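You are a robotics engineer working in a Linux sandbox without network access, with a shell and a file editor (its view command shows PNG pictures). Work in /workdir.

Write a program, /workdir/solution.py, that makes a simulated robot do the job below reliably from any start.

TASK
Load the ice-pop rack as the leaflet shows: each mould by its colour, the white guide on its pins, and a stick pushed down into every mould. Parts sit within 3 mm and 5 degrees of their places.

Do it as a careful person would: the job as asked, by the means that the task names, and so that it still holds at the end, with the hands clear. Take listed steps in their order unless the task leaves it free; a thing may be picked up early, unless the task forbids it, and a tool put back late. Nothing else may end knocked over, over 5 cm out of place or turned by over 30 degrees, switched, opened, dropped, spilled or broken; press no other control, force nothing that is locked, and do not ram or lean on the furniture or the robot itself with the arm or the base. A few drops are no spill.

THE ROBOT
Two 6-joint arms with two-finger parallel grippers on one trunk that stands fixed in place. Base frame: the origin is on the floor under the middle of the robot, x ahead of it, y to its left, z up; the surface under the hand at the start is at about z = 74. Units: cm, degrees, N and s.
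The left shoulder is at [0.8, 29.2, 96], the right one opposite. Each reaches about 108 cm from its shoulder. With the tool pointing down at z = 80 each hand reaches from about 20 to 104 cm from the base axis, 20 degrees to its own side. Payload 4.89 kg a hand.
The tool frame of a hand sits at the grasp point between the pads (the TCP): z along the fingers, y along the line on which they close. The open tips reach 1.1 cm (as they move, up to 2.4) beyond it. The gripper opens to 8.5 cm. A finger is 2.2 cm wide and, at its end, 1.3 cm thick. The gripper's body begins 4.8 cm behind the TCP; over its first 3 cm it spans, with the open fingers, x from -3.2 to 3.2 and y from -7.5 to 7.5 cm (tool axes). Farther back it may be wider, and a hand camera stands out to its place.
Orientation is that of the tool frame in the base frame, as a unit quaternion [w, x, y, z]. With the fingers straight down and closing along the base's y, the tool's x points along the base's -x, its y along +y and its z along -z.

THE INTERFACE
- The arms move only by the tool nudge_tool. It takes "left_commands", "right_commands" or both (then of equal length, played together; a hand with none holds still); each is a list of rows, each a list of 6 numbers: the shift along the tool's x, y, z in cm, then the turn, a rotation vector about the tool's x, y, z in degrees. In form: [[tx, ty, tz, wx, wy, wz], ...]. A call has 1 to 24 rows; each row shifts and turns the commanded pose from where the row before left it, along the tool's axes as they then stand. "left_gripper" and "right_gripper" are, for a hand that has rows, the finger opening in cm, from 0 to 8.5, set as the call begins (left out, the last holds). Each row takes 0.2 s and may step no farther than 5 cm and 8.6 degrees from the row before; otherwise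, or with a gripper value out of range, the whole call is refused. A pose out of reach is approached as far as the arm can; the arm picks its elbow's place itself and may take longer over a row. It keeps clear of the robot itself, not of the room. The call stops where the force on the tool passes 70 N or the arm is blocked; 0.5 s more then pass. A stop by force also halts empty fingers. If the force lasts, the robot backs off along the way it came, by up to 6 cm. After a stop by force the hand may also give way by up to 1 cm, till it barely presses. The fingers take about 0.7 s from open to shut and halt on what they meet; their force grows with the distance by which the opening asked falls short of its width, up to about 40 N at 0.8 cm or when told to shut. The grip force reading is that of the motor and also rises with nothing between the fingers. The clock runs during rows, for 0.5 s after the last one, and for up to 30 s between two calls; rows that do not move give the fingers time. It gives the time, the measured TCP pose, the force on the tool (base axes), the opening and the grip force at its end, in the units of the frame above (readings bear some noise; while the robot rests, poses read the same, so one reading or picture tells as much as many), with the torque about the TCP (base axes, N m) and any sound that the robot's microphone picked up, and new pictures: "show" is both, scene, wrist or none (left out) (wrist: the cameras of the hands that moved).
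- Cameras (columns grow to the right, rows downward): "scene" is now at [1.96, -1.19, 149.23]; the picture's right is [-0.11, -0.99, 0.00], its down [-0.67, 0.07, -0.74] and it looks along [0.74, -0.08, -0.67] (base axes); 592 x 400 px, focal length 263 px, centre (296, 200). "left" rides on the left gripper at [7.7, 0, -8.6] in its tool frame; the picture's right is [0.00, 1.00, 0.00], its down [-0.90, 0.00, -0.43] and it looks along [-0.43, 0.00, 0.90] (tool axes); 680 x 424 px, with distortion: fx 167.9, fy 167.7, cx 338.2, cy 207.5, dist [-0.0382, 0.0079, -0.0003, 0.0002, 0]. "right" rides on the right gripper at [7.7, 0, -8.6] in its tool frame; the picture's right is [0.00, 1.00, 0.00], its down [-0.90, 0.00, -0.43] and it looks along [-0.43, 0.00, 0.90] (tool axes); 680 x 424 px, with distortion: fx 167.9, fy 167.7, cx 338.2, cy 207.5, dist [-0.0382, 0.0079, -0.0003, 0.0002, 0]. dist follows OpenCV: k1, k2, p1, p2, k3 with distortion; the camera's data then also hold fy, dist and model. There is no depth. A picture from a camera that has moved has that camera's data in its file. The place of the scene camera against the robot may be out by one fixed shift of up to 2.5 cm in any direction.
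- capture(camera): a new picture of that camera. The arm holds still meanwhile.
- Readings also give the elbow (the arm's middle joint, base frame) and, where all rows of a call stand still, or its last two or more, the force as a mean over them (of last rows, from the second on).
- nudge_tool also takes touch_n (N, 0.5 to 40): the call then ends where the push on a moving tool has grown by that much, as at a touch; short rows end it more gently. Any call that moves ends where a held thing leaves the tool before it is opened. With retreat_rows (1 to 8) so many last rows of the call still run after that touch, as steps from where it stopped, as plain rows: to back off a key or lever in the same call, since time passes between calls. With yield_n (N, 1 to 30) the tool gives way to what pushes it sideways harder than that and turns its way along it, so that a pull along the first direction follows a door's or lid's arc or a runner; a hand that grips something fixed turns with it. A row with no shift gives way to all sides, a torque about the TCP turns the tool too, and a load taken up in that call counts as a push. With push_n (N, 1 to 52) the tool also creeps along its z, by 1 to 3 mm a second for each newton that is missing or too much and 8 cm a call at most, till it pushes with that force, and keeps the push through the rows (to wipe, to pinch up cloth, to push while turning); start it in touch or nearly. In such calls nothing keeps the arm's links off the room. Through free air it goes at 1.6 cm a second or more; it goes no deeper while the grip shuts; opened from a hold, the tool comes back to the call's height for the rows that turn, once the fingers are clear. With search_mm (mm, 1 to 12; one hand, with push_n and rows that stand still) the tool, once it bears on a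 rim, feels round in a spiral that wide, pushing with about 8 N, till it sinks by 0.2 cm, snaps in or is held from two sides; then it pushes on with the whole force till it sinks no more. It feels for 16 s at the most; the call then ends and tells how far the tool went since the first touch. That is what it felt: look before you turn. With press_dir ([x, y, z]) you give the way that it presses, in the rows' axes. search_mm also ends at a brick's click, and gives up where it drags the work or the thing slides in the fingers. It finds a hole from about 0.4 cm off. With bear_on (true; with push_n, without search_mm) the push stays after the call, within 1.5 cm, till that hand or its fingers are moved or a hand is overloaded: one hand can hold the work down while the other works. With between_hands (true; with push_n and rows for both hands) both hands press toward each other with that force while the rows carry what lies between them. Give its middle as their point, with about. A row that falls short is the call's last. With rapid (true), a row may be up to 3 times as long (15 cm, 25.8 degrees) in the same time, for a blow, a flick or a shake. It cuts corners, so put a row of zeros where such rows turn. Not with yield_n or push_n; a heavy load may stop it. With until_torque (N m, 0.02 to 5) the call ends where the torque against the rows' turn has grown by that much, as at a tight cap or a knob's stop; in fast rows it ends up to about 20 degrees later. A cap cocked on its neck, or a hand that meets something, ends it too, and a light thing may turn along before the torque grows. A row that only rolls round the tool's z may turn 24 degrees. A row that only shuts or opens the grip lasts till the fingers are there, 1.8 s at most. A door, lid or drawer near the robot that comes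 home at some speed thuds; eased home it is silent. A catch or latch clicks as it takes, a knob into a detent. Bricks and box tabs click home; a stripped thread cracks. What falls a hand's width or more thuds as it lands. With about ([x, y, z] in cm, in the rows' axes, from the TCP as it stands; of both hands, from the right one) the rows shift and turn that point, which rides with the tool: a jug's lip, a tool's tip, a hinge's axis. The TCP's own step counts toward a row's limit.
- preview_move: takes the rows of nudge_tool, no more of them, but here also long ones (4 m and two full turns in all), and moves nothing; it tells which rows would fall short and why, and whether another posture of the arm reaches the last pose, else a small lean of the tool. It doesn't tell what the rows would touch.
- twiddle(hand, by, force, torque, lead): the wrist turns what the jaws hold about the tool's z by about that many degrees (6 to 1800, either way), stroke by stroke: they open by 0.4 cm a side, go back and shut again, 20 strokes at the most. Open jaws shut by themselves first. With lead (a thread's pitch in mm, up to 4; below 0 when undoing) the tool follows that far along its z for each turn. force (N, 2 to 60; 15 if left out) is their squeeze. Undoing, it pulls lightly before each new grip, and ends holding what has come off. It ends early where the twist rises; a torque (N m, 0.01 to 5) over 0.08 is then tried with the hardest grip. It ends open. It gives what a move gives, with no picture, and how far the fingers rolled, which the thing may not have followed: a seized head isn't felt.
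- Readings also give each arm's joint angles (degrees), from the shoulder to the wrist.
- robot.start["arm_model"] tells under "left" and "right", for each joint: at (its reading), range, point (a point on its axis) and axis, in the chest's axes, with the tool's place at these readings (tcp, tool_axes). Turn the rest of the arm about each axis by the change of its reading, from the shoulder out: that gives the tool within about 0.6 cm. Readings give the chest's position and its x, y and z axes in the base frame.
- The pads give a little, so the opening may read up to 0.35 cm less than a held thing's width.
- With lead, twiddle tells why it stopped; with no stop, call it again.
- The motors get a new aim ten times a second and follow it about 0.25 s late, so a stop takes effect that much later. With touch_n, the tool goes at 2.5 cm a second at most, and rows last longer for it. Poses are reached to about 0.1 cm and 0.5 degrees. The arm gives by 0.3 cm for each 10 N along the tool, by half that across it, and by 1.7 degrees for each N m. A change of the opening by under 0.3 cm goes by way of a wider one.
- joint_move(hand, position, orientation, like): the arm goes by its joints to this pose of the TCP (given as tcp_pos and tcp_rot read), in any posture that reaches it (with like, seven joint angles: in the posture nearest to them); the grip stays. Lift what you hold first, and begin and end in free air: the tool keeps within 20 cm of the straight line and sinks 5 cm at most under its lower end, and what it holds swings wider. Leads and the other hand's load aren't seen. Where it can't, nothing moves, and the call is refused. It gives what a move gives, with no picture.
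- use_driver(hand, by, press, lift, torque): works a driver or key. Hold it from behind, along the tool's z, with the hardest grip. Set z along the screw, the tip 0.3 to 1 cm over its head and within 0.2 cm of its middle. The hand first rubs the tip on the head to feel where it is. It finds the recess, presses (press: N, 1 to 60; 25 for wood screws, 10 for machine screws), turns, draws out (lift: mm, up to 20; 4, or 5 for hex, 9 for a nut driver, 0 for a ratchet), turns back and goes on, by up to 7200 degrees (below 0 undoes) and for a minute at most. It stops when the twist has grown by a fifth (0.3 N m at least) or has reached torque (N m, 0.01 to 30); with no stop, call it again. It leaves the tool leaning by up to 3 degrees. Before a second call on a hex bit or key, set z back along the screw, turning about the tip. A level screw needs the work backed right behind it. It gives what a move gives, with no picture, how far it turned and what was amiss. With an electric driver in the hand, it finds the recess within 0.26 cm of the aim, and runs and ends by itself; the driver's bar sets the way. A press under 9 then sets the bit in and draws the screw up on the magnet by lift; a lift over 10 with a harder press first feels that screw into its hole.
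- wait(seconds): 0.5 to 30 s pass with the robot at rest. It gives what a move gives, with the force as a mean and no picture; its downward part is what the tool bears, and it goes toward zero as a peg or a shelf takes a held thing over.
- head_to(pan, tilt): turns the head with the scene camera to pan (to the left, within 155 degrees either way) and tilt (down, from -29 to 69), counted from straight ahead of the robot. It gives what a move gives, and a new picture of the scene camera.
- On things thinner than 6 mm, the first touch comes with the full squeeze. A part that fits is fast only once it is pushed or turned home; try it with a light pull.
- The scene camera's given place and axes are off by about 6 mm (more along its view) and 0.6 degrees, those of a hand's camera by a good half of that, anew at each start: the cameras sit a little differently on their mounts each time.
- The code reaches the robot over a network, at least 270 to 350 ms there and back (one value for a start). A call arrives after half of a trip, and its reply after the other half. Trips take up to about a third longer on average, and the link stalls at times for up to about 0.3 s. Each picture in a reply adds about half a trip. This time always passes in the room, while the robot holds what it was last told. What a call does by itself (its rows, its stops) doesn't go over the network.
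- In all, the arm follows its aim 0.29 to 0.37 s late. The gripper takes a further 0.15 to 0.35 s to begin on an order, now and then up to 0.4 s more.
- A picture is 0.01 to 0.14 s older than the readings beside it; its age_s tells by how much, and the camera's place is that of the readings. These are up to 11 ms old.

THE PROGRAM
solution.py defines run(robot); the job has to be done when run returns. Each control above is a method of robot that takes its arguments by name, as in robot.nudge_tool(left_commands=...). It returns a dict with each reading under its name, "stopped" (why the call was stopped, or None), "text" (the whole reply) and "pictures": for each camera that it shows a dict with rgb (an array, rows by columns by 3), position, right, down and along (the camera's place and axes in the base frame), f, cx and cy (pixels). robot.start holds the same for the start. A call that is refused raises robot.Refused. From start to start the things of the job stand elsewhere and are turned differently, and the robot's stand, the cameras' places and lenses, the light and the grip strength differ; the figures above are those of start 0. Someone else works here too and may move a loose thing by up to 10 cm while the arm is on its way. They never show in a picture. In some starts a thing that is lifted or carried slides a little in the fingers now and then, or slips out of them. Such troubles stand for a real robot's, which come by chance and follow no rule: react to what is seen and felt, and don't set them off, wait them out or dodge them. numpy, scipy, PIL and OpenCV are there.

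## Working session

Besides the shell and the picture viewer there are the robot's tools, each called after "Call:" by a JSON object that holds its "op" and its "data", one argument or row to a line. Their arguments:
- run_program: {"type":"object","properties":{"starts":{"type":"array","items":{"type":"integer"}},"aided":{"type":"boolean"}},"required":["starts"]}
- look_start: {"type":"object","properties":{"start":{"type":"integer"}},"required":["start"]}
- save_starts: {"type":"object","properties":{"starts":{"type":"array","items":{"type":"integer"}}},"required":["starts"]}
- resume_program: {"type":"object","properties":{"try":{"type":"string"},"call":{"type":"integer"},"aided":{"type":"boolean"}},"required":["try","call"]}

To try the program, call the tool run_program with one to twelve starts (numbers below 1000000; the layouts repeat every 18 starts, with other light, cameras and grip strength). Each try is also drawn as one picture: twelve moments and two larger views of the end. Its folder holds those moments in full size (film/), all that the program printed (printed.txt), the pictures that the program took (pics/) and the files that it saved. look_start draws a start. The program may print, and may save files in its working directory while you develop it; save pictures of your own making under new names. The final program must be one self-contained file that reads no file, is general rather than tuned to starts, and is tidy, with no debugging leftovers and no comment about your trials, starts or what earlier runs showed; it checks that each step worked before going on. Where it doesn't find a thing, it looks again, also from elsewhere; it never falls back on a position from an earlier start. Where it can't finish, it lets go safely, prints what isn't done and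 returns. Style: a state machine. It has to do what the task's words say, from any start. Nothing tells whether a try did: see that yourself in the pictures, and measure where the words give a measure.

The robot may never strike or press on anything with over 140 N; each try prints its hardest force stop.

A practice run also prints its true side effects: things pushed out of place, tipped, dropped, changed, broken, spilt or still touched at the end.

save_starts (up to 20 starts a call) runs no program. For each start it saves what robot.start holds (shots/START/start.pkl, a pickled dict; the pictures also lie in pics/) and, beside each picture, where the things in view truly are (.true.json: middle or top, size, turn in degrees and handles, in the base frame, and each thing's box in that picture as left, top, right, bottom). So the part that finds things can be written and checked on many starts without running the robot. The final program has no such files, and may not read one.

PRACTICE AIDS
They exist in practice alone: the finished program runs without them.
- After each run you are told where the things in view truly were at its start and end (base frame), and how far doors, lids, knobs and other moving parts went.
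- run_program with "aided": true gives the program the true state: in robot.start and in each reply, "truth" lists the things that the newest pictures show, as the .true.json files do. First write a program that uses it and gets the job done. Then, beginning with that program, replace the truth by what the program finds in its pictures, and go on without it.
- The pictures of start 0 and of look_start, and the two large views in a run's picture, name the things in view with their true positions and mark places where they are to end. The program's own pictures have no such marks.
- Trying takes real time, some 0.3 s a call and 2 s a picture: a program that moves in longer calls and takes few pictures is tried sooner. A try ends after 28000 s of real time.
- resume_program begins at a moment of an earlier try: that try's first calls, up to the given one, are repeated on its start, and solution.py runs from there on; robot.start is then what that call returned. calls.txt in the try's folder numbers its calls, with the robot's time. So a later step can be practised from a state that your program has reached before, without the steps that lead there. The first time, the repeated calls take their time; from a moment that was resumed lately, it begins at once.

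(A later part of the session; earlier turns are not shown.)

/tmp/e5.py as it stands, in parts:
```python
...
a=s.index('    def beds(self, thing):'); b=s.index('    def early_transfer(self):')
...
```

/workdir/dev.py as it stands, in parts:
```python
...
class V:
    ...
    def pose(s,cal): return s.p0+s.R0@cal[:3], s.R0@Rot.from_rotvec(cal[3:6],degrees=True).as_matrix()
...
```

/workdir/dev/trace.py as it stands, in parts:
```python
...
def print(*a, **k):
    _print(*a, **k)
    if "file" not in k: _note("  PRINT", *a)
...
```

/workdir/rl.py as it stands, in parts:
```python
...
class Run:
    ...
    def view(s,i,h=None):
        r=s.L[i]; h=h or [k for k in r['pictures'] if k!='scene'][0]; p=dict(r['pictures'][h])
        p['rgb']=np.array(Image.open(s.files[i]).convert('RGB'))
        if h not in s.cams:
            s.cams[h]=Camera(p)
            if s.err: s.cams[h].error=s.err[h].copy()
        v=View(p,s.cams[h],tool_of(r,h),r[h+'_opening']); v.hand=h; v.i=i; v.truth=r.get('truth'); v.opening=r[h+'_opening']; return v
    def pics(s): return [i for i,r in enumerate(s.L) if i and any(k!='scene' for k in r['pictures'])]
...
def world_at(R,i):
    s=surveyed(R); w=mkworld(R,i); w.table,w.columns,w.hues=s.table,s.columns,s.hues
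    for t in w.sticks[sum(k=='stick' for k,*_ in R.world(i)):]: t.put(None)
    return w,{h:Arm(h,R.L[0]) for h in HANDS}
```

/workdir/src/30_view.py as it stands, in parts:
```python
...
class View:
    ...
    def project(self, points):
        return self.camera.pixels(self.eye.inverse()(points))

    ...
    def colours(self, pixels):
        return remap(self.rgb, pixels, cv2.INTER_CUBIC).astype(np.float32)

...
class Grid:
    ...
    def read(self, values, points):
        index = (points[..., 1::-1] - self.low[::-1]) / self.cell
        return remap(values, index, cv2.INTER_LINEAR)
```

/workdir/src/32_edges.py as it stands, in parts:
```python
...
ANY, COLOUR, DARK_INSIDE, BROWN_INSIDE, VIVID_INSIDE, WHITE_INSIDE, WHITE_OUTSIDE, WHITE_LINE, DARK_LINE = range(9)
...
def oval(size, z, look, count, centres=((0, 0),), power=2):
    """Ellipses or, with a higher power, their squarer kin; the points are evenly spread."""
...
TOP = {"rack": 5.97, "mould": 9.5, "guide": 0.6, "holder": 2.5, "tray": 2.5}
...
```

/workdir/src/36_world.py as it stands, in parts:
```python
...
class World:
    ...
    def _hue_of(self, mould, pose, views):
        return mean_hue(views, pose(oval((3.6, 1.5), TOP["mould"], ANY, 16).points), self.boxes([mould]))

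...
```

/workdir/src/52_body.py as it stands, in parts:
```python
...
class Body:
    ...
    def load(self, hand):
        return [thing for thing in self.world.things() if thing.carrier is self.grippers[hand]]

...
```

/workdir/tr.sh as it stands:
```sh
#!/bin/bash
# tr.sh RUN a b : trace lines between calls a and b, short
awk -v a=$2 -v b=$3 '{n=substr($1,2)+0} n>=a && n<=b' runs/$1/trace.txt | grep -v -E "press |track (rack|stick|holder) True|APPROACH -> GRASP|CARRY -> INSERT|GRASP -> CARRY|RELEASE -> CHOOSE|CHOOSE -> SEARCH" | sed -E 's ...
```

```bash
cd /workdir; for s in 84 86 88 91; do echo "== $s"; ./tr.sh 021_start$s 0 9999 170 | grep -E "DROPPED|GIVEN|PRINT|accept|LOW|reach|STOP" | head -40; done
```

```text
== 84
[26 114] DROPPED mamey mould
[27 116] PRINT The mamey mould left the fingers.
[39 171] accept mamey mould True err [-0.07 0.06 0.05] lean 0.6/0 dyaw -0.4
[162 531] STOP None ['heard: thud, thud'] [ 60.9 -18.23 97.19] F [ 0.4 -0.5 0. ] 2.89
[162 531] DROPPED hibiscus mould
[163 533] PRINT The hibiscus mould left the fingers.
[173 574] accept hibiscus mould False 
[177 597] accept hibiscus mould False 
[196 708] accept hibiscus mould True err [23. 18.96 0.24] lean 155.0/0 dyaw -17.8
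[196 708] CHOOSE -> APPROACH 48.0 hibiscus mould at [101.01 35.31 83.25] left w5.2 grip 2.0 LOW short 0 tilt -140 yaw -1 cost 53.3 goal None [73.36 1.36 78.4 ] lean 90
[198 743] PRINT The hibiscus mould isn't where it was.
[206 777] accept hibiscus mould True err [23.18 19.02 -0.02] lean 155.2/0 dyaw -16.7
[206 777] CHOOSE -> APPROACH 42.8 hibiscus mould at [101.2 35.02 82.99] left w5.2 grip 2.0 LOW short 0 tilt -140 yaw 1 cost 53.3 goal None [73.36 1.36 78.4 ] lean 90
[208 812] PRINT The hibiscus mould isn't where it was.
[216 843] accept hibiscus mould True err [23.3 18.47 -0.16] lean 154.6/0 dyaw -17.4
[216 843] CHOOSE -> APPROACH 36.3 hibiscus mould at [101.27 34.84 82.83] left w0 grip 1.2 LOW short 0 tilt -175 yaw -0 cost 52.8 goal None [85.33 36.21 82.83] lean 155
[221 888] reach True above plan -1.15 touched False [-1.5 0.3 -0.2]
[225 901] PRINT The hibiscus mould had to be dragged.
[233 936] accept hibiscus mould True err [23.16 18.44 0.1 ] lean 148.4/0 dyaw -15.9
[233 936] CHOOSE -> APPROACH 43.6 hibiscus mould at [101.2 36.16 82.85] left w5.2 grip 2.0 LOW short 0 tilt 140 yaw 173 cost 48.6 goal None [66.64 1.36 78.4 ] lean 90
[235 976] STOP stopped in row 20 (left hand): the arm was blocked; the comm [] [99.06 37.93 89.08] F [-0.2 0. -1. ] 6.53
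[235 976] PRINT The hand didn't get to the hibiscus mould.
[235 976] CHOOSE -> APPROACH 49.6 hibiscus mould at [101.2 36.16 82.85] left w5.2 grip 2.0 LOW short 0 tilt 140 yaw 173 cost 51.1 goal None [66.64 1.36 78.4 ] lean 90
[236 1009] STOP stopped in row 3 (left hand): the arm was blocked (forearm o [] [99.42 36.85 90.64] F [-0.8 -0.4 -0.4] 6.53
[236 1009] PRINT The hand didn't get to the hibiscus mould.
[236 1009] CHOOSE -> APPROACH 48.2 hibiscus mould at [101.2 36.16 82.85] left w5.2 grip 2.0 LOW short 0 tilt -140 yaw -7 cost 53.3 goal None [73.36 1.36 78.4 ] lean 90
[238 1049] STOP stopped in row 13 (left hand): the arm was blocked (forearm [] [92.7 38.06 89. ] F [-0.4 -1. -0.4] 6.53
[238 1049] PRINT The hand didn't get to the hibiscus mould.
[238 1049] CHOOSE -> APPROACH 46.2 hibiscus mould at [101.2 36.16 82.85] left w5.2 grip 2.0 LOW short 0 tilt 140 yaw 173 cost 53.6 goal None [66.64 1.36 78.4 ] lean 90
[240 1089] STOP stopped in row 18 (left hand): the arm was blocked (forearm [] [98.95 37.98 89.14] F [-0.6 -0.5 -0.3] 6.53
[240 1089] PRINT The hand didn't get to the hibiscus mould.
[240 1089] CHOOSE -> APPROACH 60.1 hibiscus mould at [101.2 36.16 82.85] left w5.2 grip 2.0 LOW short 0 tilt -140 yaw -7 cost 55.8 goal None [73.36 1.36 78.4 ] lean 90
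[242 1128] STOP stopped in row 13 (left hand): the arm was blocked (forearm [] [93.78 38.33 88.52] F [-0.2 0.1 0.6] 6.53
[242 1128] PRINT The hand didn't get to the hibiscus mould.
[242 1128] CHOOSE -> APPROACH 53.5 hibiscus mould at [101.2 36.16 82.85] left w5.2 grip 2.0 LOW short 0 tilt 140 yaw 173 cost 56.1 goal None [66.64 1.36 78.4 ] lean 90
[244 1168] STOP stopped in row 18 (left hand): the arm was blocked (forearm [] [98.89 37.98 88.96] F [0.5 0.3 0. ] 6.53
[244 1168] PRINT The hand didn't get to the hibiscus mould.
[244 1168] GIVEN UP hibiscus mould
== 86
[80 268] STOP None ['heard: thud'] [93.29 0.47 96.95] F [ 0.6 -0.7 -0.3] 2.89
[80 268] DROPPED mamey mould
[81 269] PRINT The mamey mould left the fingers.
[92 323] accept mamey mould True err [0.02 0.1 0.16] lean 105.0/105 dyaw 22.5
[92 323] CHOOSE -> APPROACH 11.1 mamey mould at [93.52 -0.41 78.68] left w0 grip 1.2 LOW short 0 tilt 150 yaw -40 cost 35.5 goal None [97.4 0.57 78.68] lean 105
[98 370] reach True above plan -0.20 touched True [-0.4 -0.6 0.9]
[101 377] PRINT The mamey mould had to be dragged.
[112 432] accept mamey mould True err [-0. 0.1 0.1] lean 104.5/105 dyaw 19.9
[122 486] DROPPED hibiscus mould
[123 487] PRINT The hibiscus mould left the fingers.
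[131 518] accept hibiscus mould True err [ 0.02 -0.09 -0.1 ] lean 91.3/89 dyaw 38.8
[149 591] CHOOSE -> APPROACH 8.6 mamey mould at [93.48 -0.41 78.59] left w0 grip 2.975 LOW short 0 tilt 136 yaw -20 cost 50.3 goal None [94.56 3.44 78.59] lean 104
[155 621] reach True above plan -0.49 touched True [1.8 0.4 0.8]
[158 628] PRINT The mamey mould had to be dragged.
[169 682] accept mamey mould True err [-0.03 0.15 -0.04] lean 99.9/101 dyaw -10.3
[188 766] PRINT No way was found to move the mamey mould.
[188 766] GIVEN UP mamey mould
== 88
[143 461] STOP None ['heard: thud'] [70.56 9.82 97.02] F [-0.1 -0.1 0.4] 2.85
[143 461] DROPPED pineapple mould
[144 462] STOP None ['heard: thud'] [70.55 9.82 97.02] F [-1. -0.2 0.1] 2.85
[144 462] PRINT The pineapple mould left the fingers.
[154 511] accept pineapple mould False 
[160 546] accept pineapple mould False 
[185 652] DROPPED pineapple mould
[186 654] PRINT The pineapple mould left the fingers.
[197 706] accept pineapple mould True err [ 0.21 -0.03 -0.31] lean 90.9/89 dyaw 31.7
[197 706] PRINT No way was found to move the pineapple mould.
[197 706] GIVEN UP pineapple mould
== 91
[25 112] STOP None ['heard: thud, thud'] [70.4 3.87 96.88] F [-0.5 -0.1 -0.6] 2.9
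[25 112] DROPPED mamey mould
[26 113] PRINT The mamey mould left the fingers.
[35 149] accept mamey mould False 
[39 172] accept mamey mould False 
[129 465] PRINT The pineapple mould isn't where it was.
[137 493] PRINT The pineapple mould isn't where it was.
[145 520] PRINT The pineapple mould isn't where it was.
[160 567] STOP None ['heard: thud'] [70.42 -4.9 96.93] F [ 0.2 0.2 -1.1] 2.88
[160 567] DROPPED pineapple mould
[161 568] PRINT The pineapple mould left the fingers.
[172 617] accept pineapple mould True err [-0.08 0.11 -0.04] lean 90.5/89 dyaw 44.6
[209 746] PRINT No way was found to move the mamey mould.
[209 746] GIVEN UP mamey mould
```

```bash
cd /workdir; ./tr.sh 021_start91 120 160 200; grep -h "blocked" -r runs/021_start84/calls.txt | head -3 | cut -c1-300; python3 - <<'E'
import pickle
L=pickle.load(open('/workdir/runs/021_start84/log.pkl','rb'))
for i in (235,236,238): print(L[i]['stopped'])
print([ (t['name'],t['centre']) for t in L[196]['truth']])
E
```

```text
[121 442] track_held hibiscus mould True 0.91/46 err [0. 0.03 0.01] lean 0.2/0 dyaw -0.3 local [-0.02 -0.03 9.46]
[125 453] INSERT -> RELEASE 0.2 
[127 459] stands hibiscus mould True 1.00/63 err [-0.02 -0.07 0.05] lean 0.0/0 dyaw 0.4
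[127 459] CHOOSE -> APPROACH 2.0 pineapple mould at [68.29 0.83 73.99] right w2.4 grip 9.1 short 0 tilt -0 yaw 0 cost 0.0 goal rack [-8.25 -3.4 0.7 ] lean 0
[128 464] track pineapple mould False 0.75/63 err [-0.01 0.03 0.04] lean 0.0/0 dyaw 0.0
[129 465] PRINT The pineapple mould isn't where it was.
[129 465] APPROACH -> CHOOSE 0.1 
[135 486] find pineapple mould True 1.00/42 1.00/42 err [0.07 0.06 0.05] lean 0.0/0 dyaw 0.1
[135 486] SEARCH -> CHOOSE 1.6 
[135 486] CHOOSE -> APPROACH 1.8 pineapple mould at [68.37 0.86 74. ] right w2.4 grip 9.1 short 0 tilt -0 yaw 0 cost 0.0 goal rack [-8.25 -3.4 0.7 ] lean 0
[136 491] track pineapple mould False 0.83/63 err [0.07 0.06 0.05] lean 0.0/0 dyaw 0.1
[137 493] PRINT The pineapple mould isn't where it was.
[137 493] APPROACH -> CHOOSE 0.1 
[143 513] find pineapple mould True 0.95/42 1.00/42 err [-0.05 0.02 0.05] lean 0.0/0 dyaw 0.6
[143 513] SEARCH -> CHOOSE 1.2 
[143 513] CHOOSE -> APPROACH 1.6 pineapple mould at [68.25 0.82 74. ] right w2.4 grip 9.1 short 0 tilt -0 yaw 1 cost 0.0 goal rack [-8.25 -3.4 0.7 ] lean 0
[144 518] track pineapple mould False 0.73/63 err [-0.05 0.02 0.05] lean 0.0/0 dyaw 0.6
[145 520] PRINT The pineapple mould isn't where it was.
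[145 520] APPROACH -> CHOOSE 0.1 
[151 540] find pineapple mould True 0.98/42 1.00/42 err [-0.06 0.08 0.05] lean 0.0/0 dyaw 0.7
[151 540] SEARCH -> CHOOSE 1.6 
[151 540] CHOOSE -> APPROACH 2.0 pineapple mould at [68.24 0.88 74. ] right w2.4 grip 9.1 short 0 tilt -0 yaw 1 cost 0.0 goal rack [-8.25 -3.4 0.7 ] lean 0
[152 546] track pineapple mould True 0.71/63 err [ 0.01 -0.06 0.05] lean 0.0/0 dyaw 1.6
[153 550] track pineapple mould True 0.98/63 err [-0.01 -0.03 0.05] lean 0.0/0 dyaw -0.4
[156 556] track pineapple mould True 0.73/63 err [-0.01 -0.06 0.05] lean 0.0/0 dyaw -0.1
[160 567] STOP None ['heard: thud'] [70.42 -4.9 96.93] F [ 0.2 0.2 -1.1] 2.88
[160 567] DROPPED pineapple mould
stopped in row 20 (left hand): the arm was blocked; the commanded pose is now the measured one
stopped in row 3 (left hand): the arm was blocked (forearm on something outside); the commanded pose is now the measured one
stopped in row 13 (left hand): the arm was blocked (forearm on something outside); the commanded pose is now the measured one
[('ice-pop rack', [67.5, -26.2, 79.9]), ('mamey mould', [70.7, -17.9, 79.4]), ('mamey mould', [64.0, -17.9, 79.4]), ('lime mould', [70.8, -23.3, 79.4]), ('lime mould', [64.1, -23.4, 79.4]), ('hibiscus mould', [71.0, -28.9, 79.4]), ('hibiscus mould', [37.2, 3.9, 1.1]), ('pineapple mould', [80.0, 16.2, 78.7]), ('pineapple mould', [71.2, -34.4, 79.5]), ('slotted stick guide', [85.0, -27.0, 75.7]), ('ice-pop stick', [61.3, -48.0, 80.4]), ('ice-pop stick', [66.2, -49.2, 80.4]), ('ice-pop stick', [60.7, -51.6, 80.4]), ('ice-pop stick', [65.6, -52.7, 80.4]), ('ice-pop stick', [60.0, -55.1, 80.4]), ('ice-pop stick', [64.9, -56.3, 80.4])]
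```

```bash
cd /workdir; for s in 85 87 89 90; do echo "== $s"; ./tr.sh 021_start$s 0 9999 150 | grep -E "DROPPED|GIVEN|PRINT|accept|LOW|reach|STOP" | grep -v "left the fingers" | head -60; done
```

```text
== 85
[81 273] STOP None ['heard: thud'] [63.52 10.05 96.83] F [ 0. 1.4 -0.4] 2.87
[81 273] DROPPED lime mould
[170 537] DROPPED pineapple mould
[182 585] accept pineapple mould True err [ 0.12 0.01 -0.04] lean 90.8/89 dyaw 2.6
[182 585] CHOOSE -> APPROACH 5.8 pineapple mould at [71.61 -6.63 78.33] left w5.2 grip 8.4 LOW short 0 tilt 60 yaw 86 cost 7.0 goal None [60. 18. 74.]
[188 625] reach True above plan -0.59 touched True [0.2 0.2 1.2]
[192 636] STOP stopped in row 13 (left hand): the held thing left the tool; [] [72.06 1.86 95.9 ] F [ 0.6 -0.8 0.2] 0.0
[205 688] accept pineapple mould True err [-0.07 0.1 0.24] lean 89.6/89 dyaw 17.3
[205 688] CHOOSE -> APPROACH 21.5 pineapple mould at [68.81 5.39 78.51] left w5.2 grip 8.4 LOW short 0 tilt -75 yaw 173 cost 12.4 goal None [60. 18. 7
[212 746] reach True above plan -0.93 touched True [ 0. -0.3 0.7]
[214 751] PRINT The pineapple mould isn't where it was.
[226 806] accept pineapple mould True err [-0.06 0.13 0.26] lean 91.5/89 dyaw -39.3
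[226 806] CHOOSE -> APPROACH 21.4 pineapple mould at [68.83 5.43 78.68] left w5.2 grip 8.4 LOW short 0 tilt -75 yaw 173 cost 13.2 goal None [60. 18. 7
[233 863] reach True above plan -0.92 touched True [ 0.5 -0.2 0.1]
[293 1045] STOP None ['heard: thud'] [ 67.82 -43.23 102.81] F [ 0.9 -0.3 0.4] 0.69
[293 1045] DROPPED stick
[302 1086] accept stick True err [0.08 0.12 0.02] lean 88.8/90 dyaw 3.4
[302 1086] CHOOSE -> APPROACH 0.6 stick at [ 69.32 -38.08 74.01] right w1.0 grip 10.4 LOW short 0 tilt 50 yaw -163 cost 1.1 goal rack [-8.25 -3.4 4. ]
[308 1132] reach True above plan -0.51 touched True [-0.3 -1.1 0.6]
[394 1392] STOP None ['heard: thud'] [ 69.25 -48.07 102.7 ] F [0. 0.1 0. ] 0.65
[394 1392] DROPPED stick
[404 1439] accept stick True err [ 0.13 -0.03 -0.09] lean 71.6/108 dyaw 10.2
[404 1439] CHOOSE -> APPROACH 1.1 stick at [ 62.48 -32.66 74.71] right w1.0 grip 10.4 LOW short 0 tilt 55 yaw -62 cost 3.2 goal rack [-8.25 3.4 4. ] l
[409 1482] reach True above plan -1.24 touched False [ 0.9 -0.3 -0.9]
[420 1513] PRINT The stick stopped 5.9 cm above its place.
[427 1530] PRINT The stick stopped 5.9 cm above its place.
[434 1548] PRINT The stick stopped 5.9 cm above its place.
[441 1565] PRINT The stick stopped 6.8 cm above its place.
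[449 1583] PRINT The stick stopped 6.8 cm above its place.
[457 1602] PRINT The stick stopped 6.8 cm above its place.
[458 1604] PRINT The stick didn't go into its place.
[466 1631] STOP None ['heard: thud'] [ 83.94 -11.7 83.48] F [-0.4 -0.2 -0.2] 2.27
[467 1634] PRINT The stick doesn't stand where it was let go.
[479 1699] accept stick True err [0.1 0.02 0.03] lean 90.0/90 dyaw -1.3
[479 1699] CHOOSE -> APPROACH 0.7 stick at [84.01 -5.99 74.13] right w1.0 grip 10.4 LOW short 0 tilt 40 yaw -92 cost 2.1 goal rack [-8.25 3.4 4. ] lea
[484 1741] reach True above plan -0.47 touched True [0.3 0.4 0.3]
[544 1927] STOP None ['heard: thud'] [ 66.24 -44.46 102.8 ] F [0.4 0. 0.1] 1.48
[544 1927] DROPPED stick
[553 1969] accept stick True err [ -3.88 -10.49 -6.94] lean 61.7/0 dyaw 15.4
[553 1969] CHOOSE -> APPROACH 0.9 stick at [ 64.1 -35.04 74.05] right w1.0 grip 10.4 LOW short 0 tilt 50 yaw -81 cost 0.5 goal rack [8.25 3.4 4. ] lea
[558 2011] reach True above plan -1.07 touched True [-0.5 0.4 0.8]
[579 2080] PRINT The rack is loaded.
== 87
[78 264] DROPPED lime mould
[90 316] accept lime mould True err [ 0.11 -0.01 0.19] lean 92.0/90 dyaw -0.6
[90 316] CHOOSE -> APPROACH 4.9 lime mould at [73.43 -3.9 82.76] right w2.4 grip 8.4 LOW short 0 tilt 55 yaw 132 cost 4.4 goal None [66. 16. 74.] lean
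[95 357] reach True above plan -1.23 touched False [-1.3 0.4 0.4]
[124 452] PRINT The lime mould stopped 5.2 cm above its place.
[169 580] PRINT The hibiscus mould stopped 5.3 cm above its place.
[192 648] DROPPED pineapple mould
[204 700] accept pineapple mould True err [ 0.04 0.12 -0.01] lean 89.9/89 dyaw 0.3
[204 700] CHOOSE -> APPROACH 14.9 pineapple mould at [ 71.84 -13.57 81.09] right w0 grip 4.75 LOW short 0 tilt -104 yaw 0 cost 21.0 goal None [ 66.99 
[209 743] reach True above plan -0.69 touched True [0.1 0.1 0.7]
[212 748] PRINT The pineapple mould had to be dragged.
[224 802] accept pineapple mould True err [ 0.07 -0.03 -0.2 ] lean 88.7/89 dyaw -11.4
[224 802] CHOOSE -> APPROACH 13.4 pineapple mould at [ 72. -13.21 80.79] right w0 grip 4.75 LOW short 0 tilt -102 yaw 20 cost 20.1 goal None [ 67.25 -
[229 842] reach True above plan -0.21 touched True [0.9 0.5 0.4]
[232 849] PRINT The pineapple mould had to be dragged.
[244 903] accept pineapple mould True err [ 0.05 -0.01 -0.19] lean 88.0/89 dyaw 31.2
[244 903] CHOOSE -> APPROACH 12.9 pineapple mould at [ 71.34 -13.37 80.75] right w0 grip 4.75 LOW short 0 tilt -76 yaw 0 cost 19.4 goal None [ 67.35 -
[249 942] reach True above plan -0.23 touched True [-0.1 0.1 -0.5]
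[252 949] PRINT The pineapple mould had to be dragged.
[264 1004] accept pineapple mould True err [-0.01 0.08 -0.13] lean 89.6/89 dyaw 33.8
[264 1004] CHOOSE -> APPROACH 33.1 pineapple mould at [ 68.59 -13.1 80.94] left w0 grip 4.75 LOW short 0 tilt -71 yaw -0 cost 20.3 goal None [ 67.75 -
[270 1053] reach True above plan -0.28 touched True [-0.5 1.1 0.6]
[273 1059] PRINT The pineapple mould had to be dragged.
[284 1107] accept pineapple mould True err [ 0.03 0.04 -0.12] lean 90.8/89 dyaw -36.5
[284 1107] CHOOSE -> APPROACH 34.8 pineapple mould at [ 68.59 -13.13 81.04] right w0 grip 4.75 LOW short 0 tilt -83 yaw -0 cost 20.3 goal None [ 67.82
[289 1151] reach True above plan -0.29 touched True [0.6 0.3 0.7]
[292 1157] PRINT The pineapple mould had to be dragged.
[304 1212] accept pineapple mould True err [ 0.02 0.1 -0.15] lean 87.6/89 dyaw -32.7
[304 1212] CHOOSE -> APPROACH 38.6 pineapple mould at [ 68.57 -12.68 80.74] left w0 grip 4.75 LOW short 0 tilt 95 yaw -20 cost 20.5 goal None [ 67.82 
[310 1262] reach True above plan -0.32 touched True [-0.4 0.7 0.6]
[313 1268] PRINT The pineapple mould had to be dragged.
[324 1318] accept pineapple mould True err [ 0.05 -0.05 -0.11] lean 90.4/89 dyaw -24.8
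[324 1318] CHOOSE -> APPROACH 18.2 pineapple mould at [ 68.71 -12.92 81.02] right w5.2 grip 4.5 LOW short 0 tilt -60 yaw 85 cost 14.1 goal None [66. 1
[329 1364] reach True above plan -0.41 touched True [-1.1 -0.8 0.3]
[343 1415] PRINT The pineapple mould doesn't stand where it was let go.
[403 1598] DROPPED guide
[443 1721] STOP None ['heard: thud'] [ 69.88 -29.28 102.74] F [ 0.3 -0.5 0. ] 0.66
[443 1721] DROPPED stick
[452 1759] accept stick True err [ 0.1 -0.07 0.01] lean 56.9/59 dyaw -15.3
[452 1759] CHOOSE -> APPROACH 1.6 stick at [ 66. -26.94 73.9 ] right w1.0 grip 10.4 LOW short 0 tilt -65 yaw 83 cost 6.1 goal rack [-8.25 -3.4 4. ] le
[457 1802] reach True above plan -1.13 touched False [ 0.3 0.8 -0.6]
[468 1831] PRINT The stick stopped 6.7 cm above its place.
[475 1847] PRINT The stick stopped 6.7 cm above its place.
[482 1863] PRINT The stick stopped 6.7 cm above its place.
[490 1881] PRINT The stick stopped 6.8 cm above its place.
[498 1898] PRINT The stick stopped 6.8 cm above its place.
[506 1916] PRINT The stick stopped 6.7 cm above its place.
[507 1918] PRINT The stick didn't go into its place.
[516 1944] PRINT The stick doesn't stand where it was let go.
[527 2001] accept stick True err [ 0.08 -0.04 0.02] lean 90.0/90 dyaw -7.7
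[527 2001] CHOOSE -> APPROACH 27.9 stick at [ 63.51 -14.33 74.13] left w0 grip 5.700000000000001 LOW short 0 tilt -46 yaw -0 cost 12.7 goal None [62.5
[532 2049] reach True above plan -0.34 touched True [ 0. -0.2 -0.2]
[536 2061] PRINT The stick had to be dragged.
[544 2101] accept stick True err [ 0.12 -0.03 -0.05] lean 89.7/90 dyaw -0.1
[544 2101] CHOOSE -> APPROACH 1.6 stick at [62.81 -4.23 74.03] left w1.0 grip 10.4 LOW short 0 tilt 50 yaw 92 cost 1.5 goal rack [-8.25 -3.4 4. ] lean
[549 2145] reach True above plan -0.38 touched True [ 1.1 -0.5 -0.3]
[634 2400] STOP None ['heard: thud'] [ 70.43 -38.33 102.91] F [ 0.2 -0.4 0.7] 1.48
[634 2400] DROPPED stick
[645 2449] accept stick True err [ 0.08 -0.22 -0.11] lean 65.1/113 dyaw 11.9
[645 2449] CHOOSE -> APPROACH 1.4 stick at [ 66.82 -25.75 74.6 ] right w1.0 grip 10.4 LOW short 2 tilt 60 yaw -70 cost 4.4 goal rack [-8.25 3.4 4. ] l
== 89
[42 155] STOP None ['heard: thud'] [83.25 7.38 96.79] F [-1. 0.4 -0.2] 2.85
[42 155] DROPPED mamey mould
[51 188] accept mamey mould True err [ 0.05 -0.09 0.13] lean 0.4/0 dyaw 0.6
[96 325] STOP None ['heard: thud'] [71.36 13.82 97.08] F [ 0.6 -0.1 0.5] 2.89
[96 325] DROPPED lime mould
[105 360] accept lime mould True err [0.14 0.07 0.3 ] lean 86.5/89 dyaw -43.5
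[121 441] PRINT The pineapple mould stopped 5.3 cm above its place.
[134 489] PRINT The hibiscus mould isn't where it was.
[139 504] CHOOSE -> APPROACH 13.0 lime mould at [71.61 13.21 75.11] left w0 grip 2.975 LOW short 0 tilt 24 yaw 0 cost 21.8 goal None [70.82 29.19 75.1
[144 534] reach True above plan -0.81 touched True [ 0.2 -0.4 0. ]
[148 547] PRINT The lime mould had to be dragged.
[156 577] accept lime mould True err [ 0.02 -0.02 0.11] lean 89.4/89 dyaw -29.5
[156 577] CHOOSE -> APPROACH 27.9 lime mould at [70.84 29.02 75.15] left w0 grip 4.75 LOW short 0 tilt 94 yaw -0 cost 13.9 goal None [70.36 37.01 75.1
[161 624] reach True above plan -0.51 touched True [ 0.2 -0.3 0.6]
[164 632] PRINT The lime mould had to be dragged.
[172 669] accept lime mould True err [ 0.02 -0.03 -0.02] lean 89.2/89 dyaw -28.0
[172 669] CHOOSE -> APPROACH 6.3 lime mould at [70.54 36.72 75.01] left w5.2 grip 8.4 LOW short 0 tilt 55 yaw -88 cost 6.1 goal None [76. 30. 74.] lea
[177 709] reach True above plan -0.46 touched True [ 0.6 -1.2 -0.5]
[275 1004] STOP None ['heard: thud'] [ 93.53 -13.66 90.92] F [ 0.7 -0.9 -0.4] 4.54
[275 1004] DROPPED guide
[311 1114] STOP None ['heard: thud'] [ 75.54 -20.83 102.88] F [-0.1 0. -0.9] 0.79
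[311 1114] DROPPED stick
[320 1154] accept stick False 
[326 1193] accept stick True err [-0.04 -0.16 0.03] lean 89.9/90 dyaw -7.0
[371 1372] DROPPED stick
[380 1410] accept stick True err [-0.06 -0.06 0.09] lean 90.0/90 dyaw 1.8
[380 1410] CHOOSE -> APPROACH 11.6 stick at [ 82.55 -27.96 74.13] right w0 grip 10.200000000000001 LOW short 0 tilt -106 yaw -80 cost 14.0 goal None [
[385 1458] reach True above plan -0.33 touched True [ 0.2 -0.1 0.5]
[388 1465] PRINT The stick had to be dragged.
[398 1514] accept stick True err [-0.08 -0.12 -0. ] lean 90.0/90 dyaw -0.1
[398 1514] CHOOSE -> APPROACH 0.8 stick at [ 79.39 -28.04 74.1 ] left w1.0 grip 10.4 LOW short 0 tilt 40 yaw -174 cost 2.3 goal rack [ 2.75 -3.4 4. ] 
[401 1546] PRINT The hand didn't get to the stick.
[401 1546] CHOOSE -> APPROACH 0.7 stick at [ 79.39 -28.04 74.1 ] left w1.0 grip 10.4 LOW short 0 tilt -45 yaw 6 cost 4.0 goal rack [ 2.75 -3.4 4. ] le
[403 1551] PRINT The hand didn't get to the stick.
[403 1551] CHOOSE -> APPROACH 0.7 stick at [ 79.39 -28.04 74.1 ] left w1.0 grip 10.4 LOW short 0 tilt 40 yaw -174 cost 4.8 goal rack [ 2.75 -3.4 4. ] 
[408 1572] reach True above plan -0.40 touched True [0.9 0.2 0.6]
[414 1585] PRINT The stick didn't get to its goal.
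[423 1613] PRINT The stick doesn't stand where it was let go.
[433 1664] accept stick False 
[438 1699] accept stick False 
[458 1822] accept stick False 
[464 1862] accept stick False 
[464 1862] PRINT The stick wasn't found again.
[464 1862] CHOOSE -> APPROACH 1.4 stick at [ 73.56 -22.06 84.99] left w1.0 grip 10.4 LOW short 0 tilt 50 yaw 91 cost 1.5 goal rack [ 2.75 -3.4 4. ] le
[470 1914] reach True above plan -0.49 touched True [-0.2 0.3 0.4]
[514 2047] STOP None ['heard: thud'] [ 78.35 -37.04 102.93] F [ 0.1 -0.5 -0.6] 1.5
[514 2047] DROPPED stick
[515 2048] STOP None ['heard: thud'] [ 78.35 -37.06 102.93] F [-0.5 -0.1 0.1] 1.5
[523 2090] accept stick False 
[527 2121] accept stick False 
[547 2244] accept stick False 
[551 2274] accept stick False 
[551 2274] PRINT The stick wasn't found again.
[590 2420] PRINT No way was found to move the stick.
[590 2420] GIVEN UP stick
[598 2463] accept stick False 
[602 2494] accept stick False 
[622 2619] accept stick False 
[628 2665] accept stick False 
[628 2665] PRINT The stick wasn't found again.
== 90
[44 162] DROPPED lime mould
[55 209] accept lime mould True err [0.04 0.12 0.11] lean 90.0/89 dyaw -0.0
[55 209] CHOOSE -> APPROACH 2.3 lime mould at [ 80.21 -18.04 81.21] right w5.2 grip 8.4 LOW short 0 tilt -55 yaw 88 cost 4.5 goal rack [ 2.75 -3.4 0.7
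[60 246] reach True above plan -0.68 touched True [-0.2 0. 0.6]
[73 284] PRINT The lime mould stopped 5.3 cm above its place.
[81 301] PRINT The lime mould stopped 5.2 cm above its place.
[88 316] PRINT The lime mould stopped 5.2 cm above its place.
[96 333] PRINT The lime mould stopped 5.2 cm above its place.
[104 350] PRINT The lime mould stopped 5.2 cm above its place.
[112 367] PRINT The lime mould stopped 5.2 cm above its place.
[113 369] PRINT The lime mould didn't go into its place.
[122 394] PRINT The lime mould doesn't stand where it was let go.
[131 433] accept lime mould True err [ 0.05 -0. 0.1 ] lean 93.6/89 dyaw 10.7
[131 433] CHOOSE -> APPROACH 23.1 lime mould at [73.87 16.76 75.5 ] left w5.2 grip 8.4 LOW short 0 tilt 40 yaw 89 cost 15.8 goal rack [ 2.75 -3.4 0.7 
[136 483] reach True above plan -0.12 touched True [-0.9 -0.1 1.6]
[271 884] STOP None ['heard: thud'] [73.83 -4.94 97.07] F [-0.3 -0.7 -1. ] 2.88
[271 884] DROPPED pineapple mould
[284 937] accept pineapple mould True err [-0.05 0.01 0.21] lean 88.5/89 dyaw -34.2
[284 937] CHOOSE -> APPROACH 30.3 pineapple mould at [69.31 0.95 78.38] left w0 grip 4.75 LOW short 0 tilt 72 yaw 0 cost 13.8 goal None [70.18 16.93 7
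[290 988] reach True above plan -0.71 touched True [-0.6 0.2 0.4]
[294 1000] PRINT The pineapple mould had to be dragged.
[303 1038] accept pineapple mould True err [-0.04 0.08 0.14] lean 90.5/89 dyaw 29.0
[303 1038] CHOOSE -> APPROACH 50.5 pineapple mould at [69.52 5.22 78.48] left w0 grip 4.75 LOW short 0 tilt 106 yaw -0 cost 14.2 goal None [70.19 17.2
[309 1088] reach True above plan -0.57 touched True [ 0.1 -0.2 -0.3]
[313 1099] PRINT The pineapple mould had to be dragged.
[321 1132] accept pineapple mould True err [0.05 0.13 0.02] lean 89.5/89 dyaw -17.4
[321 1132] CHOOSE -> APPROACH 5.4 pineapple mould at [69.65 6.79 78.28] right w5.2 grip 4.5 LOW short 0 tilt 50 yaw -64 cost 8.9 goal None [ 94. -44. 
[327 1171] reach True above plan -0.83 touched True [ 0.4 -0.6 0.2]
[367 1289] STOP None ['heard: thud'] [ 88.06 -20.42 90.9 ] F [-0.2 -0.3 1. ] 4.54
[367 1289] DROPPED guide
[378 1319] PRINT The guide isn't where it was.
[442 1503] STOP None ['heard: thud'] [ 78.94 -35.25 102.79] F [-0.4 1. 0.2] 0.74
[442 1503] DROPPED stick
[451 1541] accept stick True err [-0.23 -0.84 0.48] lean 58.1/65 dyaw -26.9
[451 1541] CHOOSE -> APPROACH 0.7 stick at [ 79.76 -34.49 74.67] right w1.0 grip 8.9 LOW short 0 tilt 60 yaw -113 cost 5.2 goal rack [ 2.75 -3.4 4. ] 
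[456 1583] reach True above plan -1.21 touched False [-0.5 -0.6 -0.8]
[478 1662] accept stick False 
[482 1688] accept stick False 
[502 1811] accept stick False 
[506 1842] accept stick False 
[506 1842] PRINT The stick wasn't found again.
[516 1900] STOP None ['heard: thud'] [ 74.97 -30.96 102.82] F [-0.3 -0.6 0.5] 0.77
[516 1900] DROPPED stick
[527 1951] accept stick False 
[531 1982] accept stick False 
[551 2105] accept stick False 
[555 2135] accept stick False 
[555 2135] PRINT The stick wasn't found again.
[569 2203] PRINT The stick stopped 7.8 cm above its place.
[576 2219] PRINT The stick stopped 6.8 cm above its place.
[584 2237] PRINT The stick stopped 5.8 cm above its place.
[591 2253] PRINT The stick stopped 7.0 cm above its place.
[598 2268] PRINT The stick stopped 7.0 cm above its place.
[605 2283] PRINT The stick stopped 7.0 cm above its place.
[606 2286] PRINT The stick didn't go into its place.
[615 2311] PRINT The stick doesn't stand where it was let go.
[625 2359] accept stick True err [ 0.05 -0.11 -0.04] lean 88.9/90 dyaw -11.1
[625 2359] CHOOSE -> APPROACH 1.1 stick at [ 80.45 -20.2 84.97] left w1.0 grip 10.4 LOW short 0 tilt 50 yaw 87 cost 1.8 goal rack [ 2.75 -3.4 4. ] lea
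[631 2402] reach True above plan -0.29 touched True [ 0.4 -0.6 1.5]
[694 2591] DROPPED stick
```

```bash
cd /workdir; cat rl.py | head -80; cat src/34_table.py src/35_fallen.py src/35_sticks.py
```

```text
exec(open('/workdir/load.py').read())
class Run:
        s.path=path if '/' in path else 'runs/'+path; s.L=pickle.load(open(s.path+'/log.pkl','rb')); s.cams={}
        F=[f for f in sorted(glob.glob(s.path+'/pics/*.png'),key=lambda f:int(f.split('/')[-1].split('_')[0])) if 'scene' not in f and '/000_' not in f]; s.files=dict(zip(s.pics(),F))
        s.err=next((r['errors'] for r in reversed(s.L) if 'errors' in r),None)
    def view(s,i,h=None):
        r=s.L[i]; h=h or [k for k in r['pictures'] if k!='scene'][0]; p=dict(r['pictures'][h])
        p['rgb']=np.array(Image.open(s.files[i]).convert('RGB'))
        if h not in s.cams:
            s.cams[h]=Camera(p)
            if s.err: s.cams[h].error=s.err[h].copy()
        v=View(p,s.cams[h],tool_of(r,h),r[h+'_opening']); v.hand=h; v.i=i; v.truth=r.get('truth'); v.opening=r[h+'_opening']; return v
    def pics(s): return [i for i,r in enumerate(s.L) if i and any(k!='scene' for k in r['pictures'])]
    def world(s,i):
        for r in s.L[i::-1]:
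            if 'world' in r: return [(k,f,Pose(p,R),c) for k,f,p,R,c in r['world']]
def crop(v,box,z=4,pts=()):
    x0,y0,x1,y1=box; im=cv2.resize(v.rgb[y0:y1,x0:x1],None,fx=z,fy=z,interpolation=cv2.INTER_CUBIC)
    for px,col in pts:
        for p in px: cv2.circle(im,tuple(np.int32(((p-[x0,y0]+.5)*z-.5)*16)),int(16*1.3),col,-1,cv2.LINE_AA,4)
    return im
def grips(R,kind):
    """(held pose by world+measured tool, pad axis, picture indices before first stop/open)"""
    out=[]
    for i,r in enumerate(R.L):
        kw=r['call'][1]
        for h in HANDS:
            if kw.get(h+'_gripper')==0.0:
                t=tool_of(r,h); k,f,p,c=min([w for w in R.world(i-1) if w[0] in HANDLING],key=lambda w:np.linalg.norm(w[2](HANDLING[w[0]].grip*UP)-t.p))
                if k!=kind: continue
                held=t.inverse()@p; g=min([g for g in grasps_of(kind) if g.twist==0],key=lambda g:np.linalg.norm(rotvec_of(g.tool.R@held.R))); nom=g.tool.inverse()
                d=held(HANDLING[k].grip*UP)-nom(HANDLING[k].grip*UP); rv=rotvec_of(held.R@nom.R.T)
                gp=nom(HANDLING[k].grip*UP); Rr=turn([0,rv[1],0])@nom.R; held=Pose(gp+d*[1,0,1]-Rr@(HANDLING[k].grip*UP),Rr)
                js=[]
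                for j in range(i+1,len(R.L)):
                    if R.L[j]['stopped'] or R.L[j]['call'][1].get(h+'_gripper'): break
                    if R.L[j]['pictures']: js.append(j)
                out.append((held,g,js,f))
    return out
def mkworld(R,i):
    w=World(); W=R.world(i); sticks=[]
    for k,f,p,c in W:
        if k in('rack','guide','holder','tray') and c is None: getattr(w,k).put(p)
    it=iter(w.sticks)
    for k,f,p,c in W:
        car={None:None,'rack':w.rack,'holder':w.holder,'gripper':None}[c]
        if k=='mould': m=Thing('mould',flavour=f); m.put(p,car); w.moulds.append(m)
        if k=='stick': next(it).put(p,car)
        if k=='guide': w.guide.put(p,car)
    return w
def show_fit(v,fit,box,z=4,reach=.15):
    s=sight(v,fit.edges,fit.pose,reach,fit.boxes); P=fit.edges.at(fit.pose).points; f=(unit((fit.pose.inverse()(v.eye.p)-fit.edges.points)*[1,1,0])*fit.edges.outward).sum(1)
    k=v.sees(P,fit.boxes)&(f>=fit.edges.facing[:,0])&(f<=fit.edges.facing[:,1]); good=np.abs(s.linearise(fit.pose)[0])<.9
    return crop(v,box,z,[(v.project(P[k]),(255,0,0)),(s.pixels[good],(0,255,255))])
def surveyed(R):
    i=next(i for i,r in enumerate(R.L) if 'world' in r); w=mkworld(R,i); vs=[R.view(j) for j in R.pics() if j<=i]
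    w.read_colours(vs); w.table=Table(vs,w.things()); w.views=vs; return w
def world_at(R,i):
    s=surveyed(R); w=mkworld(R,i); w.table,w.columns,w.hues=s.table,s.columns,s.hues
    for t in w.sticks[sum(k=='stick' for k,*_ in R.world(i)):]: t.put(None)
    return w,{h:Arm(h,R.L[0]) for h in HANDS}

# ----------------------------------------------------------------------------- the table

def wood_mask(colours, chosen):
    """Which of the chosen colours are the table's wood."""
    hue, saturation, value = hsv(colours)
    wood = (chosen & (hue > 26) & (hue < np.where(value > 0.97, 62, 50)) & (saturation > 0.25) & (saturation < 0.7)
            & (value > np.where(saturation > 0.42, 0.25, 0.5)))
    return wood & (saturation > 0.7 * np.median(saturation[wood])) if wood.any() else wood


class Table:
    """A map of the table's top: its edges, the wall at its right and the things of other jobs."""

    def __init__(self, views, things):
        self.grid = grid = Grid((36, -90), (130, 64), 0.5)
        points = grid.points(TABLE_Z)
        known = Boxes([Box(b.pose, b.half + 0.5) for thing in things for b in thing.boxes()])
        pictured, seen, wood = np.zeros((3,) + points.shape[:2], int)
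        for view in views:
            pixels = view.project(points)
            clear = view.clear(pixels) & (view.sharpness(points) > 1.0)
            pictured += clear
            clear[clear] = ~known.hide(view.eye.p, points[clear])
            seen += clear
            wood += wood_mask(view.colours(pixels), clear)
        bare = wood > seen / 3
        top = np.zeros(bare.shape, np.uint8)
        wide = np.argwhere(ndimage.binary_opening(bare, np.ones((7, 7))))
        cv2.fillConvexPoly(top, cv2.convexHull(np.int32(wide[:, ::-1])), 1)
        rows = top.sum(1) > top.sum(1).max() / 2
        self.wall = np.median(grid.ys[top[rows].argmax(1)]) - 1.2
        strange = ~bare & (top.cumsum(0) > 3) & (grid.ys > self.wall + 4) & ((seen > 0) | (pictured == 0))
        strange = ndimage.binary_opening(strange, np.ones((4, 4)))
        strange[-1] = True
        self._from_strangers = np.float32(ndimage.distance_transform_edt(~strange) * grid.cell)
        self._from_edges = np.float32(ndimage.distance_transform_edt(top) * grid.cell)

    def from_strangers(self, points):
        return self.grid.read(self._from_strangers, points)

    def from_edges(self, points):
        return self.grid.read(self._from_edges, points)

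# --------------------------------------------------------------- things that lie anyhow

def likeness(kind, flavour_hue, rgb, no_table):
    """For each pixel, from -1 to 1: how much it looks like that kind of thing.

    Colours are judged against the table's wood, from which a stick differs only by being paler.
    """
    image = cv2.GaussianBlur(np.float32(rgb), (0, 0), 0.7)
    hue, saturation, value = hsv(image)
    glaring = value > 0.97
    wood = wood_mask(image, ~glaring)
    wood_hue, wood_saturation = (np.median(x[wood]) for x in (hue, saturation)) if wood.any() else (33, 0.47)
    vivid = saturation / wood_saturation
    if kind == "mould":
        off = np.abs(wrap(hue - flavour_hue)) - 60 * np.maximum(0, 0.4 - value) - 10 * glaring
        margins = [(14 - off) / 4, (vivid - np.where(np.abs(hue - wood_hue - 2) < 10, 1.4, 0.6)) / 0.15]
    elif kind == "stick":
        margins = [(np.where(no_table, 1.4, 0.92) - vivid) / 0.15, (vivid - np.where(glaring, 0.22, 0.38)) / 0.15,
                   (hue - wood_hue + np.where(no_table, 7, 4)) / 4, (66 - hue) / 4]
    else:
        margins = [(0.22 - saturation) / 0.05, (value - 0.45) / 0.1]
    return cv2.morphologyEx(np.float32(np.clip(np.min(margins, 0), -1, 1)), cv2.MORPH_OPEN, np.ones((3, 3)))


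class Clue:
    """What a view tells of a sought thing. Known things hide it; their outlines and lookalikes tell nothing."""

    def __init__(self, view, kind, flavour_hue, known, alike, plain):
        self.view, self.eye = view, view.eye
        rays = view.camera.rays() @ self.eye.R.T
        known, alike, plain = (cv2.resize(np.float32(boxes.ranges(self.eye.p, rays.reshape(-1, 3))).reshape(rays.shape[:2]),
                                          view.camera.size, interpolation=cv2.INTER_NEAREST) for boxes in (known, alike, plain))
        like = likeness(kind, flavour_hue, view.rgb, plain < FAR)
        outlines = cv2.morphologyEx(np.uint8(plain < FAR), cv2.MORPH_GRADIENT, np.ones((7, 7))) > 0
        explained = (alike < np.minimum(known + 0.1, FAR)) | (outlines & (kind == "stick"))
        self.like, self.ranges = np.where(explained, np.minimum(like, 0), like), np.where(view.blind, 0, known + 0.4)
        _, saturation, value = hsv(view.rgb)
        self.white = np.clip(np.minimum((0.42 - saturation) / 0.15, (value - 0.5) / 0.15), -1, 1)

    def read(self, points, white=False):
        """The likeness or the whiteness at points, nought where they are hidden, and which of them aren't."""
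        local = self.eye.inverse()(points)
        pixels = self.view.camera.pixels(local)
        seen = np.linalg.norm(local, axis=-1) < remap(self.ranges, pixels, cv2.INTER_NEAREST)
        return seen * remap(self.white if white else self.like, pixels, cv2.INTER_LINEAR), seen


CORNERS = {kind: block(Pose(), SIZE[kind]).lattice(2) for kind in ("stick", "guide")}
CORNERS["mould"] = (oval(MOULD_FOOT, 0, ANY, 16, power=4) + oval(SIZE["mould"], RIM_FOOT, ANY, 16, power=4)).points
RIM_BAND = oval(SIZE["mould"], 9.32, ANY, 20, power=4)


def contour(corners, eyes, count=40):
    """For each eye, evenly spread points on a convex thing's outline, and their outward sides."""
    ahead = unit(eyes)
    across = unit(np.cross(ahead, (0.5, 0.9, 0.1)))
    plane = np.stack([across, np.cross(ahead, across)], 2)
    flat = corners @ plane / (np.linalg.norm(eyes, axis=1)[:, None] - ahead @ corners.T)[..., None]
    bearings = np.linspace(0, 2 * np.pi, 25)
    hull = corners[(flat @ [np.cos(bearings), np.sin(bearings)]).argmax(1)]
    sides = np.diff(hull, axis=1)
    lengths = np.linalg.norm(sides @ plane, axis=2)
    ends = lengths.cumsum(1)
    spots = ends[:, -1:] * (np.arange(count) + 0.5) / count
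    index = np.arange(len(eyes))[:, None], (spots[..., None] > ends[:, None]).sum(2)
    points = hull[:, 1:][index] - sides[index] * ((ends[index] - spots) / lengths[index])[..., None]
    return points, unit(np.cross(sides[index], eyes[:, None] - points))


def evidence(kind, clues, middles, axes):
    """For each clue and pose: how much of the thing's outline shows there, and how much of it should."""
    half, shown, seen = SIZE[kind][2] / 2 * UP, [], []
    for clue in clues:
        eyes = ((clue.eye.p - middles)[:, None] @ axes)[:, 0]
        points, outward = contour(CORNERS[kind] - half, eyes)
        probes = [points - 0.25 * outward, points + 0.25 * outward, points * (0.4, 0.4, 0.8)]
        (inner, visible), (outer, _), (core, _) = (clue.read(middles[:, None] + p @ axes.transpose(0, 2, 1)) for p in probes)
        shown.append((0.65 * inner + (0.35 * core - 0.6 * outer) * visible).mean(1))
        seen.append(visible.mean(1))
        if kind == "mould":
            rim = clue.read(middles[:, None] + (RIM_BAND.points - half) @ axes.transpose(0, 2, 1), white=True)[0]
            shown[-1] += 0.4 * (rim * (unit(eyes - half) @ RIM_BAND.outward.T > 0.2)).mean(1)
    return np.array(shown), np.array(seen)


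def merit(kind, clues, middles, axes):
    """The evidence, less that of the best clue, which alone tells no depth; lying flat is likelier."""
    shown = evidence(kind, clues, middles, axes)[0]
    askew = np.sqrt(np.maximum(1 - np.abs(axes[:, 2]).max(1), 0))
    return shown.sum(0) - 0.7 * shown.max(0) - 0.15 * len(clues) * np.minimum(askew, 0.2)


def climb(kind, clues, middles, axes, rng):
    """Improve poses by random steps, dropping the poorer ones on the way; gives the best one."""
    size = np.array(SIZE[kind])
    spread = np.r_[0.3 + size / 12, [1.5 / np.delete(size, k).max() for k in range(3)]]
    for left in np.geomspace(len(middles), 1, 30).round().astype(int):
        count = 400 // len(middles)
        steps = rng.normal(size=(len(middles), count, 6)) * spread * 0.03 ** rng.random((len(middles), count, 1))
        steps *= (rng.random(steps.shape) < 0.6) & (np.arange(count) > 0)[:, None]
        tried = ((middles[:, None] + steps[..., :3] @ axes.transpose(0, 2, 1)).reshape(-1, 3),
                 axes.repeat(count, 0) @ Rotation.from_rotvec(steps[..., 3:].reshape(-1, 3)).as_matrix())
        merits = merit(kind, clues, *tried).reshape(-1, count)
        kept = np.argsort(-merits.max(1))[:left]
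        middles, axes = (each[kept * count + merits[kept].argmax(1)] for each in tried)
    return middles[0], axes[0]


def laid(headings, leans, rolls):
    return Rotation.from_euler("ZYZ", np.c_[headings, leans, rolls], degrees=True).as_matrix()


def locate(kind, clues, middle, radius):
    """The pose near a point in which the clues show a thing best."""
    rng, (cell, count) = np.random.default_rng(0), (0.35, 30000) if kind == "stick" else (0.8, 6000)
    grid = Grid(np.subtract(middle[:2], radius), np.add(middle[:2], radius), cell)
    points = np.array([grid.points(TABLE_Z + z) for z in np.arange(0.1, 18, cell)])
    weights = np.maximum(sum(clue.read(points)[0] for clue in clues) / len(clues), 1e-3).ravel() ** 3.0
    middles = points.reshape(-1, 3)[rng.choice(weights.size, count, p=weights / weights.sum())]
    leans = np.where(rng.random(count) < 0.5, rng.choice((0, 90), count), rng.uniform(0, 180, count))
    axes = laid(rng.uniform(0, 360, count), leans, rng.choice((0, 90, 90), count))
    best = np.argsort(-merit(kind, clues, middles, axes))[:60]
    middle, axes = climb(kind, clues, middles[best], axes[best], rng)
    heading = math.degrees(math.atan2(axes[1, 2], axes[0, 2]))
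    others = np.array(list(itertools.product((heading, heading + 180), (45, 70, 90, 120), (0, 90))))
    axes = np.vstack([[axes, axes @ turn([180, 0, 0])], laid(*others.T)])
    middle, axes = climb(kind, clues, np.tile(middle, (len(axes), 1)), axes, rng)
    if kind != "mould" and axes[2, 2] < 0:
        axes = axes @ turn([180, 0, 0])
    if kind == "stick" and axes[2, 2] < 0.9:
        axes = axes @ turn_z(-math.degrees(math.atan2(axes[2, 0], axes[2, 1])))
    return Pose(middle, axes) @ Pose(-SIZE[kind][2] / 2 * UP)


def plainness(kind, clues, pose):
    """How plainly the clues show a thing at a pose (1.6 at the most), and how many full sights of it they give."""
    shown, seen = evidence(kind, clues, pose(SIZE[kind][2] / 2 * UP)[None], pose.R[None])
    return float(shown.sum() / (seen.sum() + 0.05)), float(seen.sum())

# -------------------------------------------------------------------------------- sticks

def tip_offset(view, pose, pad_axis):
    """How far the tip of a held stick shows from where its pose has it, across the line of sight.

    The tip has to stand against the bare white of the guide. None where it doesn't show.
    """
    width, step = np.abs(pad_axis) @ SIZE["stick"], 0.04
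    radius = (sum(SIZE["stick"][:2]) - width) / 2
    sight_line = unit(pose(radius * UP) - view.eye.p)
    side = pose.R @ pad_axis
    side = unit(side - sight_line * (side @ sight_line))
    up = np.cross(sight_line, side)
    up *= np.sign(up @ pose.R[:, 2])
    ups, sides = np.arange(-2.0, 2.4, step), np.arange(-1.6, 1.6 + step / 2, step)
    pixels = view.project(pose(radius * UP) + (ups[:, None, None] - radius) * up + sides[:, None] * side)
    darkness = -np.log(view.colours(pixels)[..., 2] + 20)
    band, flank = max(3, round(width / step)), round((width / 2 + 0.25) / step)
    middle, beside = (ndimage.uniform_filter1d(darkness, size, axis=1) for size in (band, 4))
    ridge = middle - np.maximum(np.roll(beside, flank, 1), np.roll(beside, -flank, 1))
    total = np.cumsum(ridge * view.clear(pixels), 0)
    body, first, before, beyond = ((np.roll(total, -n, 0) - total) / n for n in (22, 8, -8, -12))
    score = (np.minimum(body, body - beyond) + (first - before) / 2) * (np.abs(ups) < 1.45)[:, None] * (np.abs(sides) < 0.5)
    i, j = np.unravel_index(score.argmax(), score.shape)
    return (ups[i] + step / 2) * up + sides[j] * side if score[i, j] > 0.15 else None
```

```bash
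cd /workdir; export OMP_NUM_THREADS=1; cat > t50.py <<'E'
exec(open('/workdir/rl.py').read())
R=Run('021_start91'); w,arms=world_at(R,127); print(w.hues)
ims=[]
for i in (128,136,152,153):
    v=R.view(i); m=min(w.moulds,key=lambda m:math.dist(m.pose.p,(68.3,.8,74)))
    print(i, w._hue_of(m,m.pose,[v]), v.colours(v.project(m.pose(oval((3.6, 1.5), TOP["mould"], ANY, 16).points)))[:4])
    ims.append(v.rgb)
R=Run('021_start84'); ims=ims[:2]+[R.view(i).rgb for i in R.pics() if 192<=i<=196][:2]
Image.fromarray(np.vstack([np.hstack(ims[:2]),np.hstack(ims[2:4])])).save('/tmp/a.png')
E
python3 t50.py
```

```text
{'hibiscus': np.float64(-2.12213134765625), 'mamey': np.float64(17.246673583984375), 'pineapple': np.float64(49.44890594482422), 'lime': np.float64(71.96623229980469)}
128 63.6767578125 [[230. 236. 170.]
 [230. 239. 180.]
 [228. 236. 182.]
 [227. 234. 181.]]
136 62.91548156738281 [[232. 239. 176.]
 [233. 241. 185.]
 [231. 240. 189.]
 [231. 241. 192.]]
152 61.71202087402344 [[244. 253. 187.]
 [246. 255. 195.]
 [245. 255. 199.]
 [244. 253. 202.]]
153 44.75535583496094 [[255. 242. 121.]
 [255. 235. 115.]
 [250. 219. 100.]
 [248. 215.  98.]]
```

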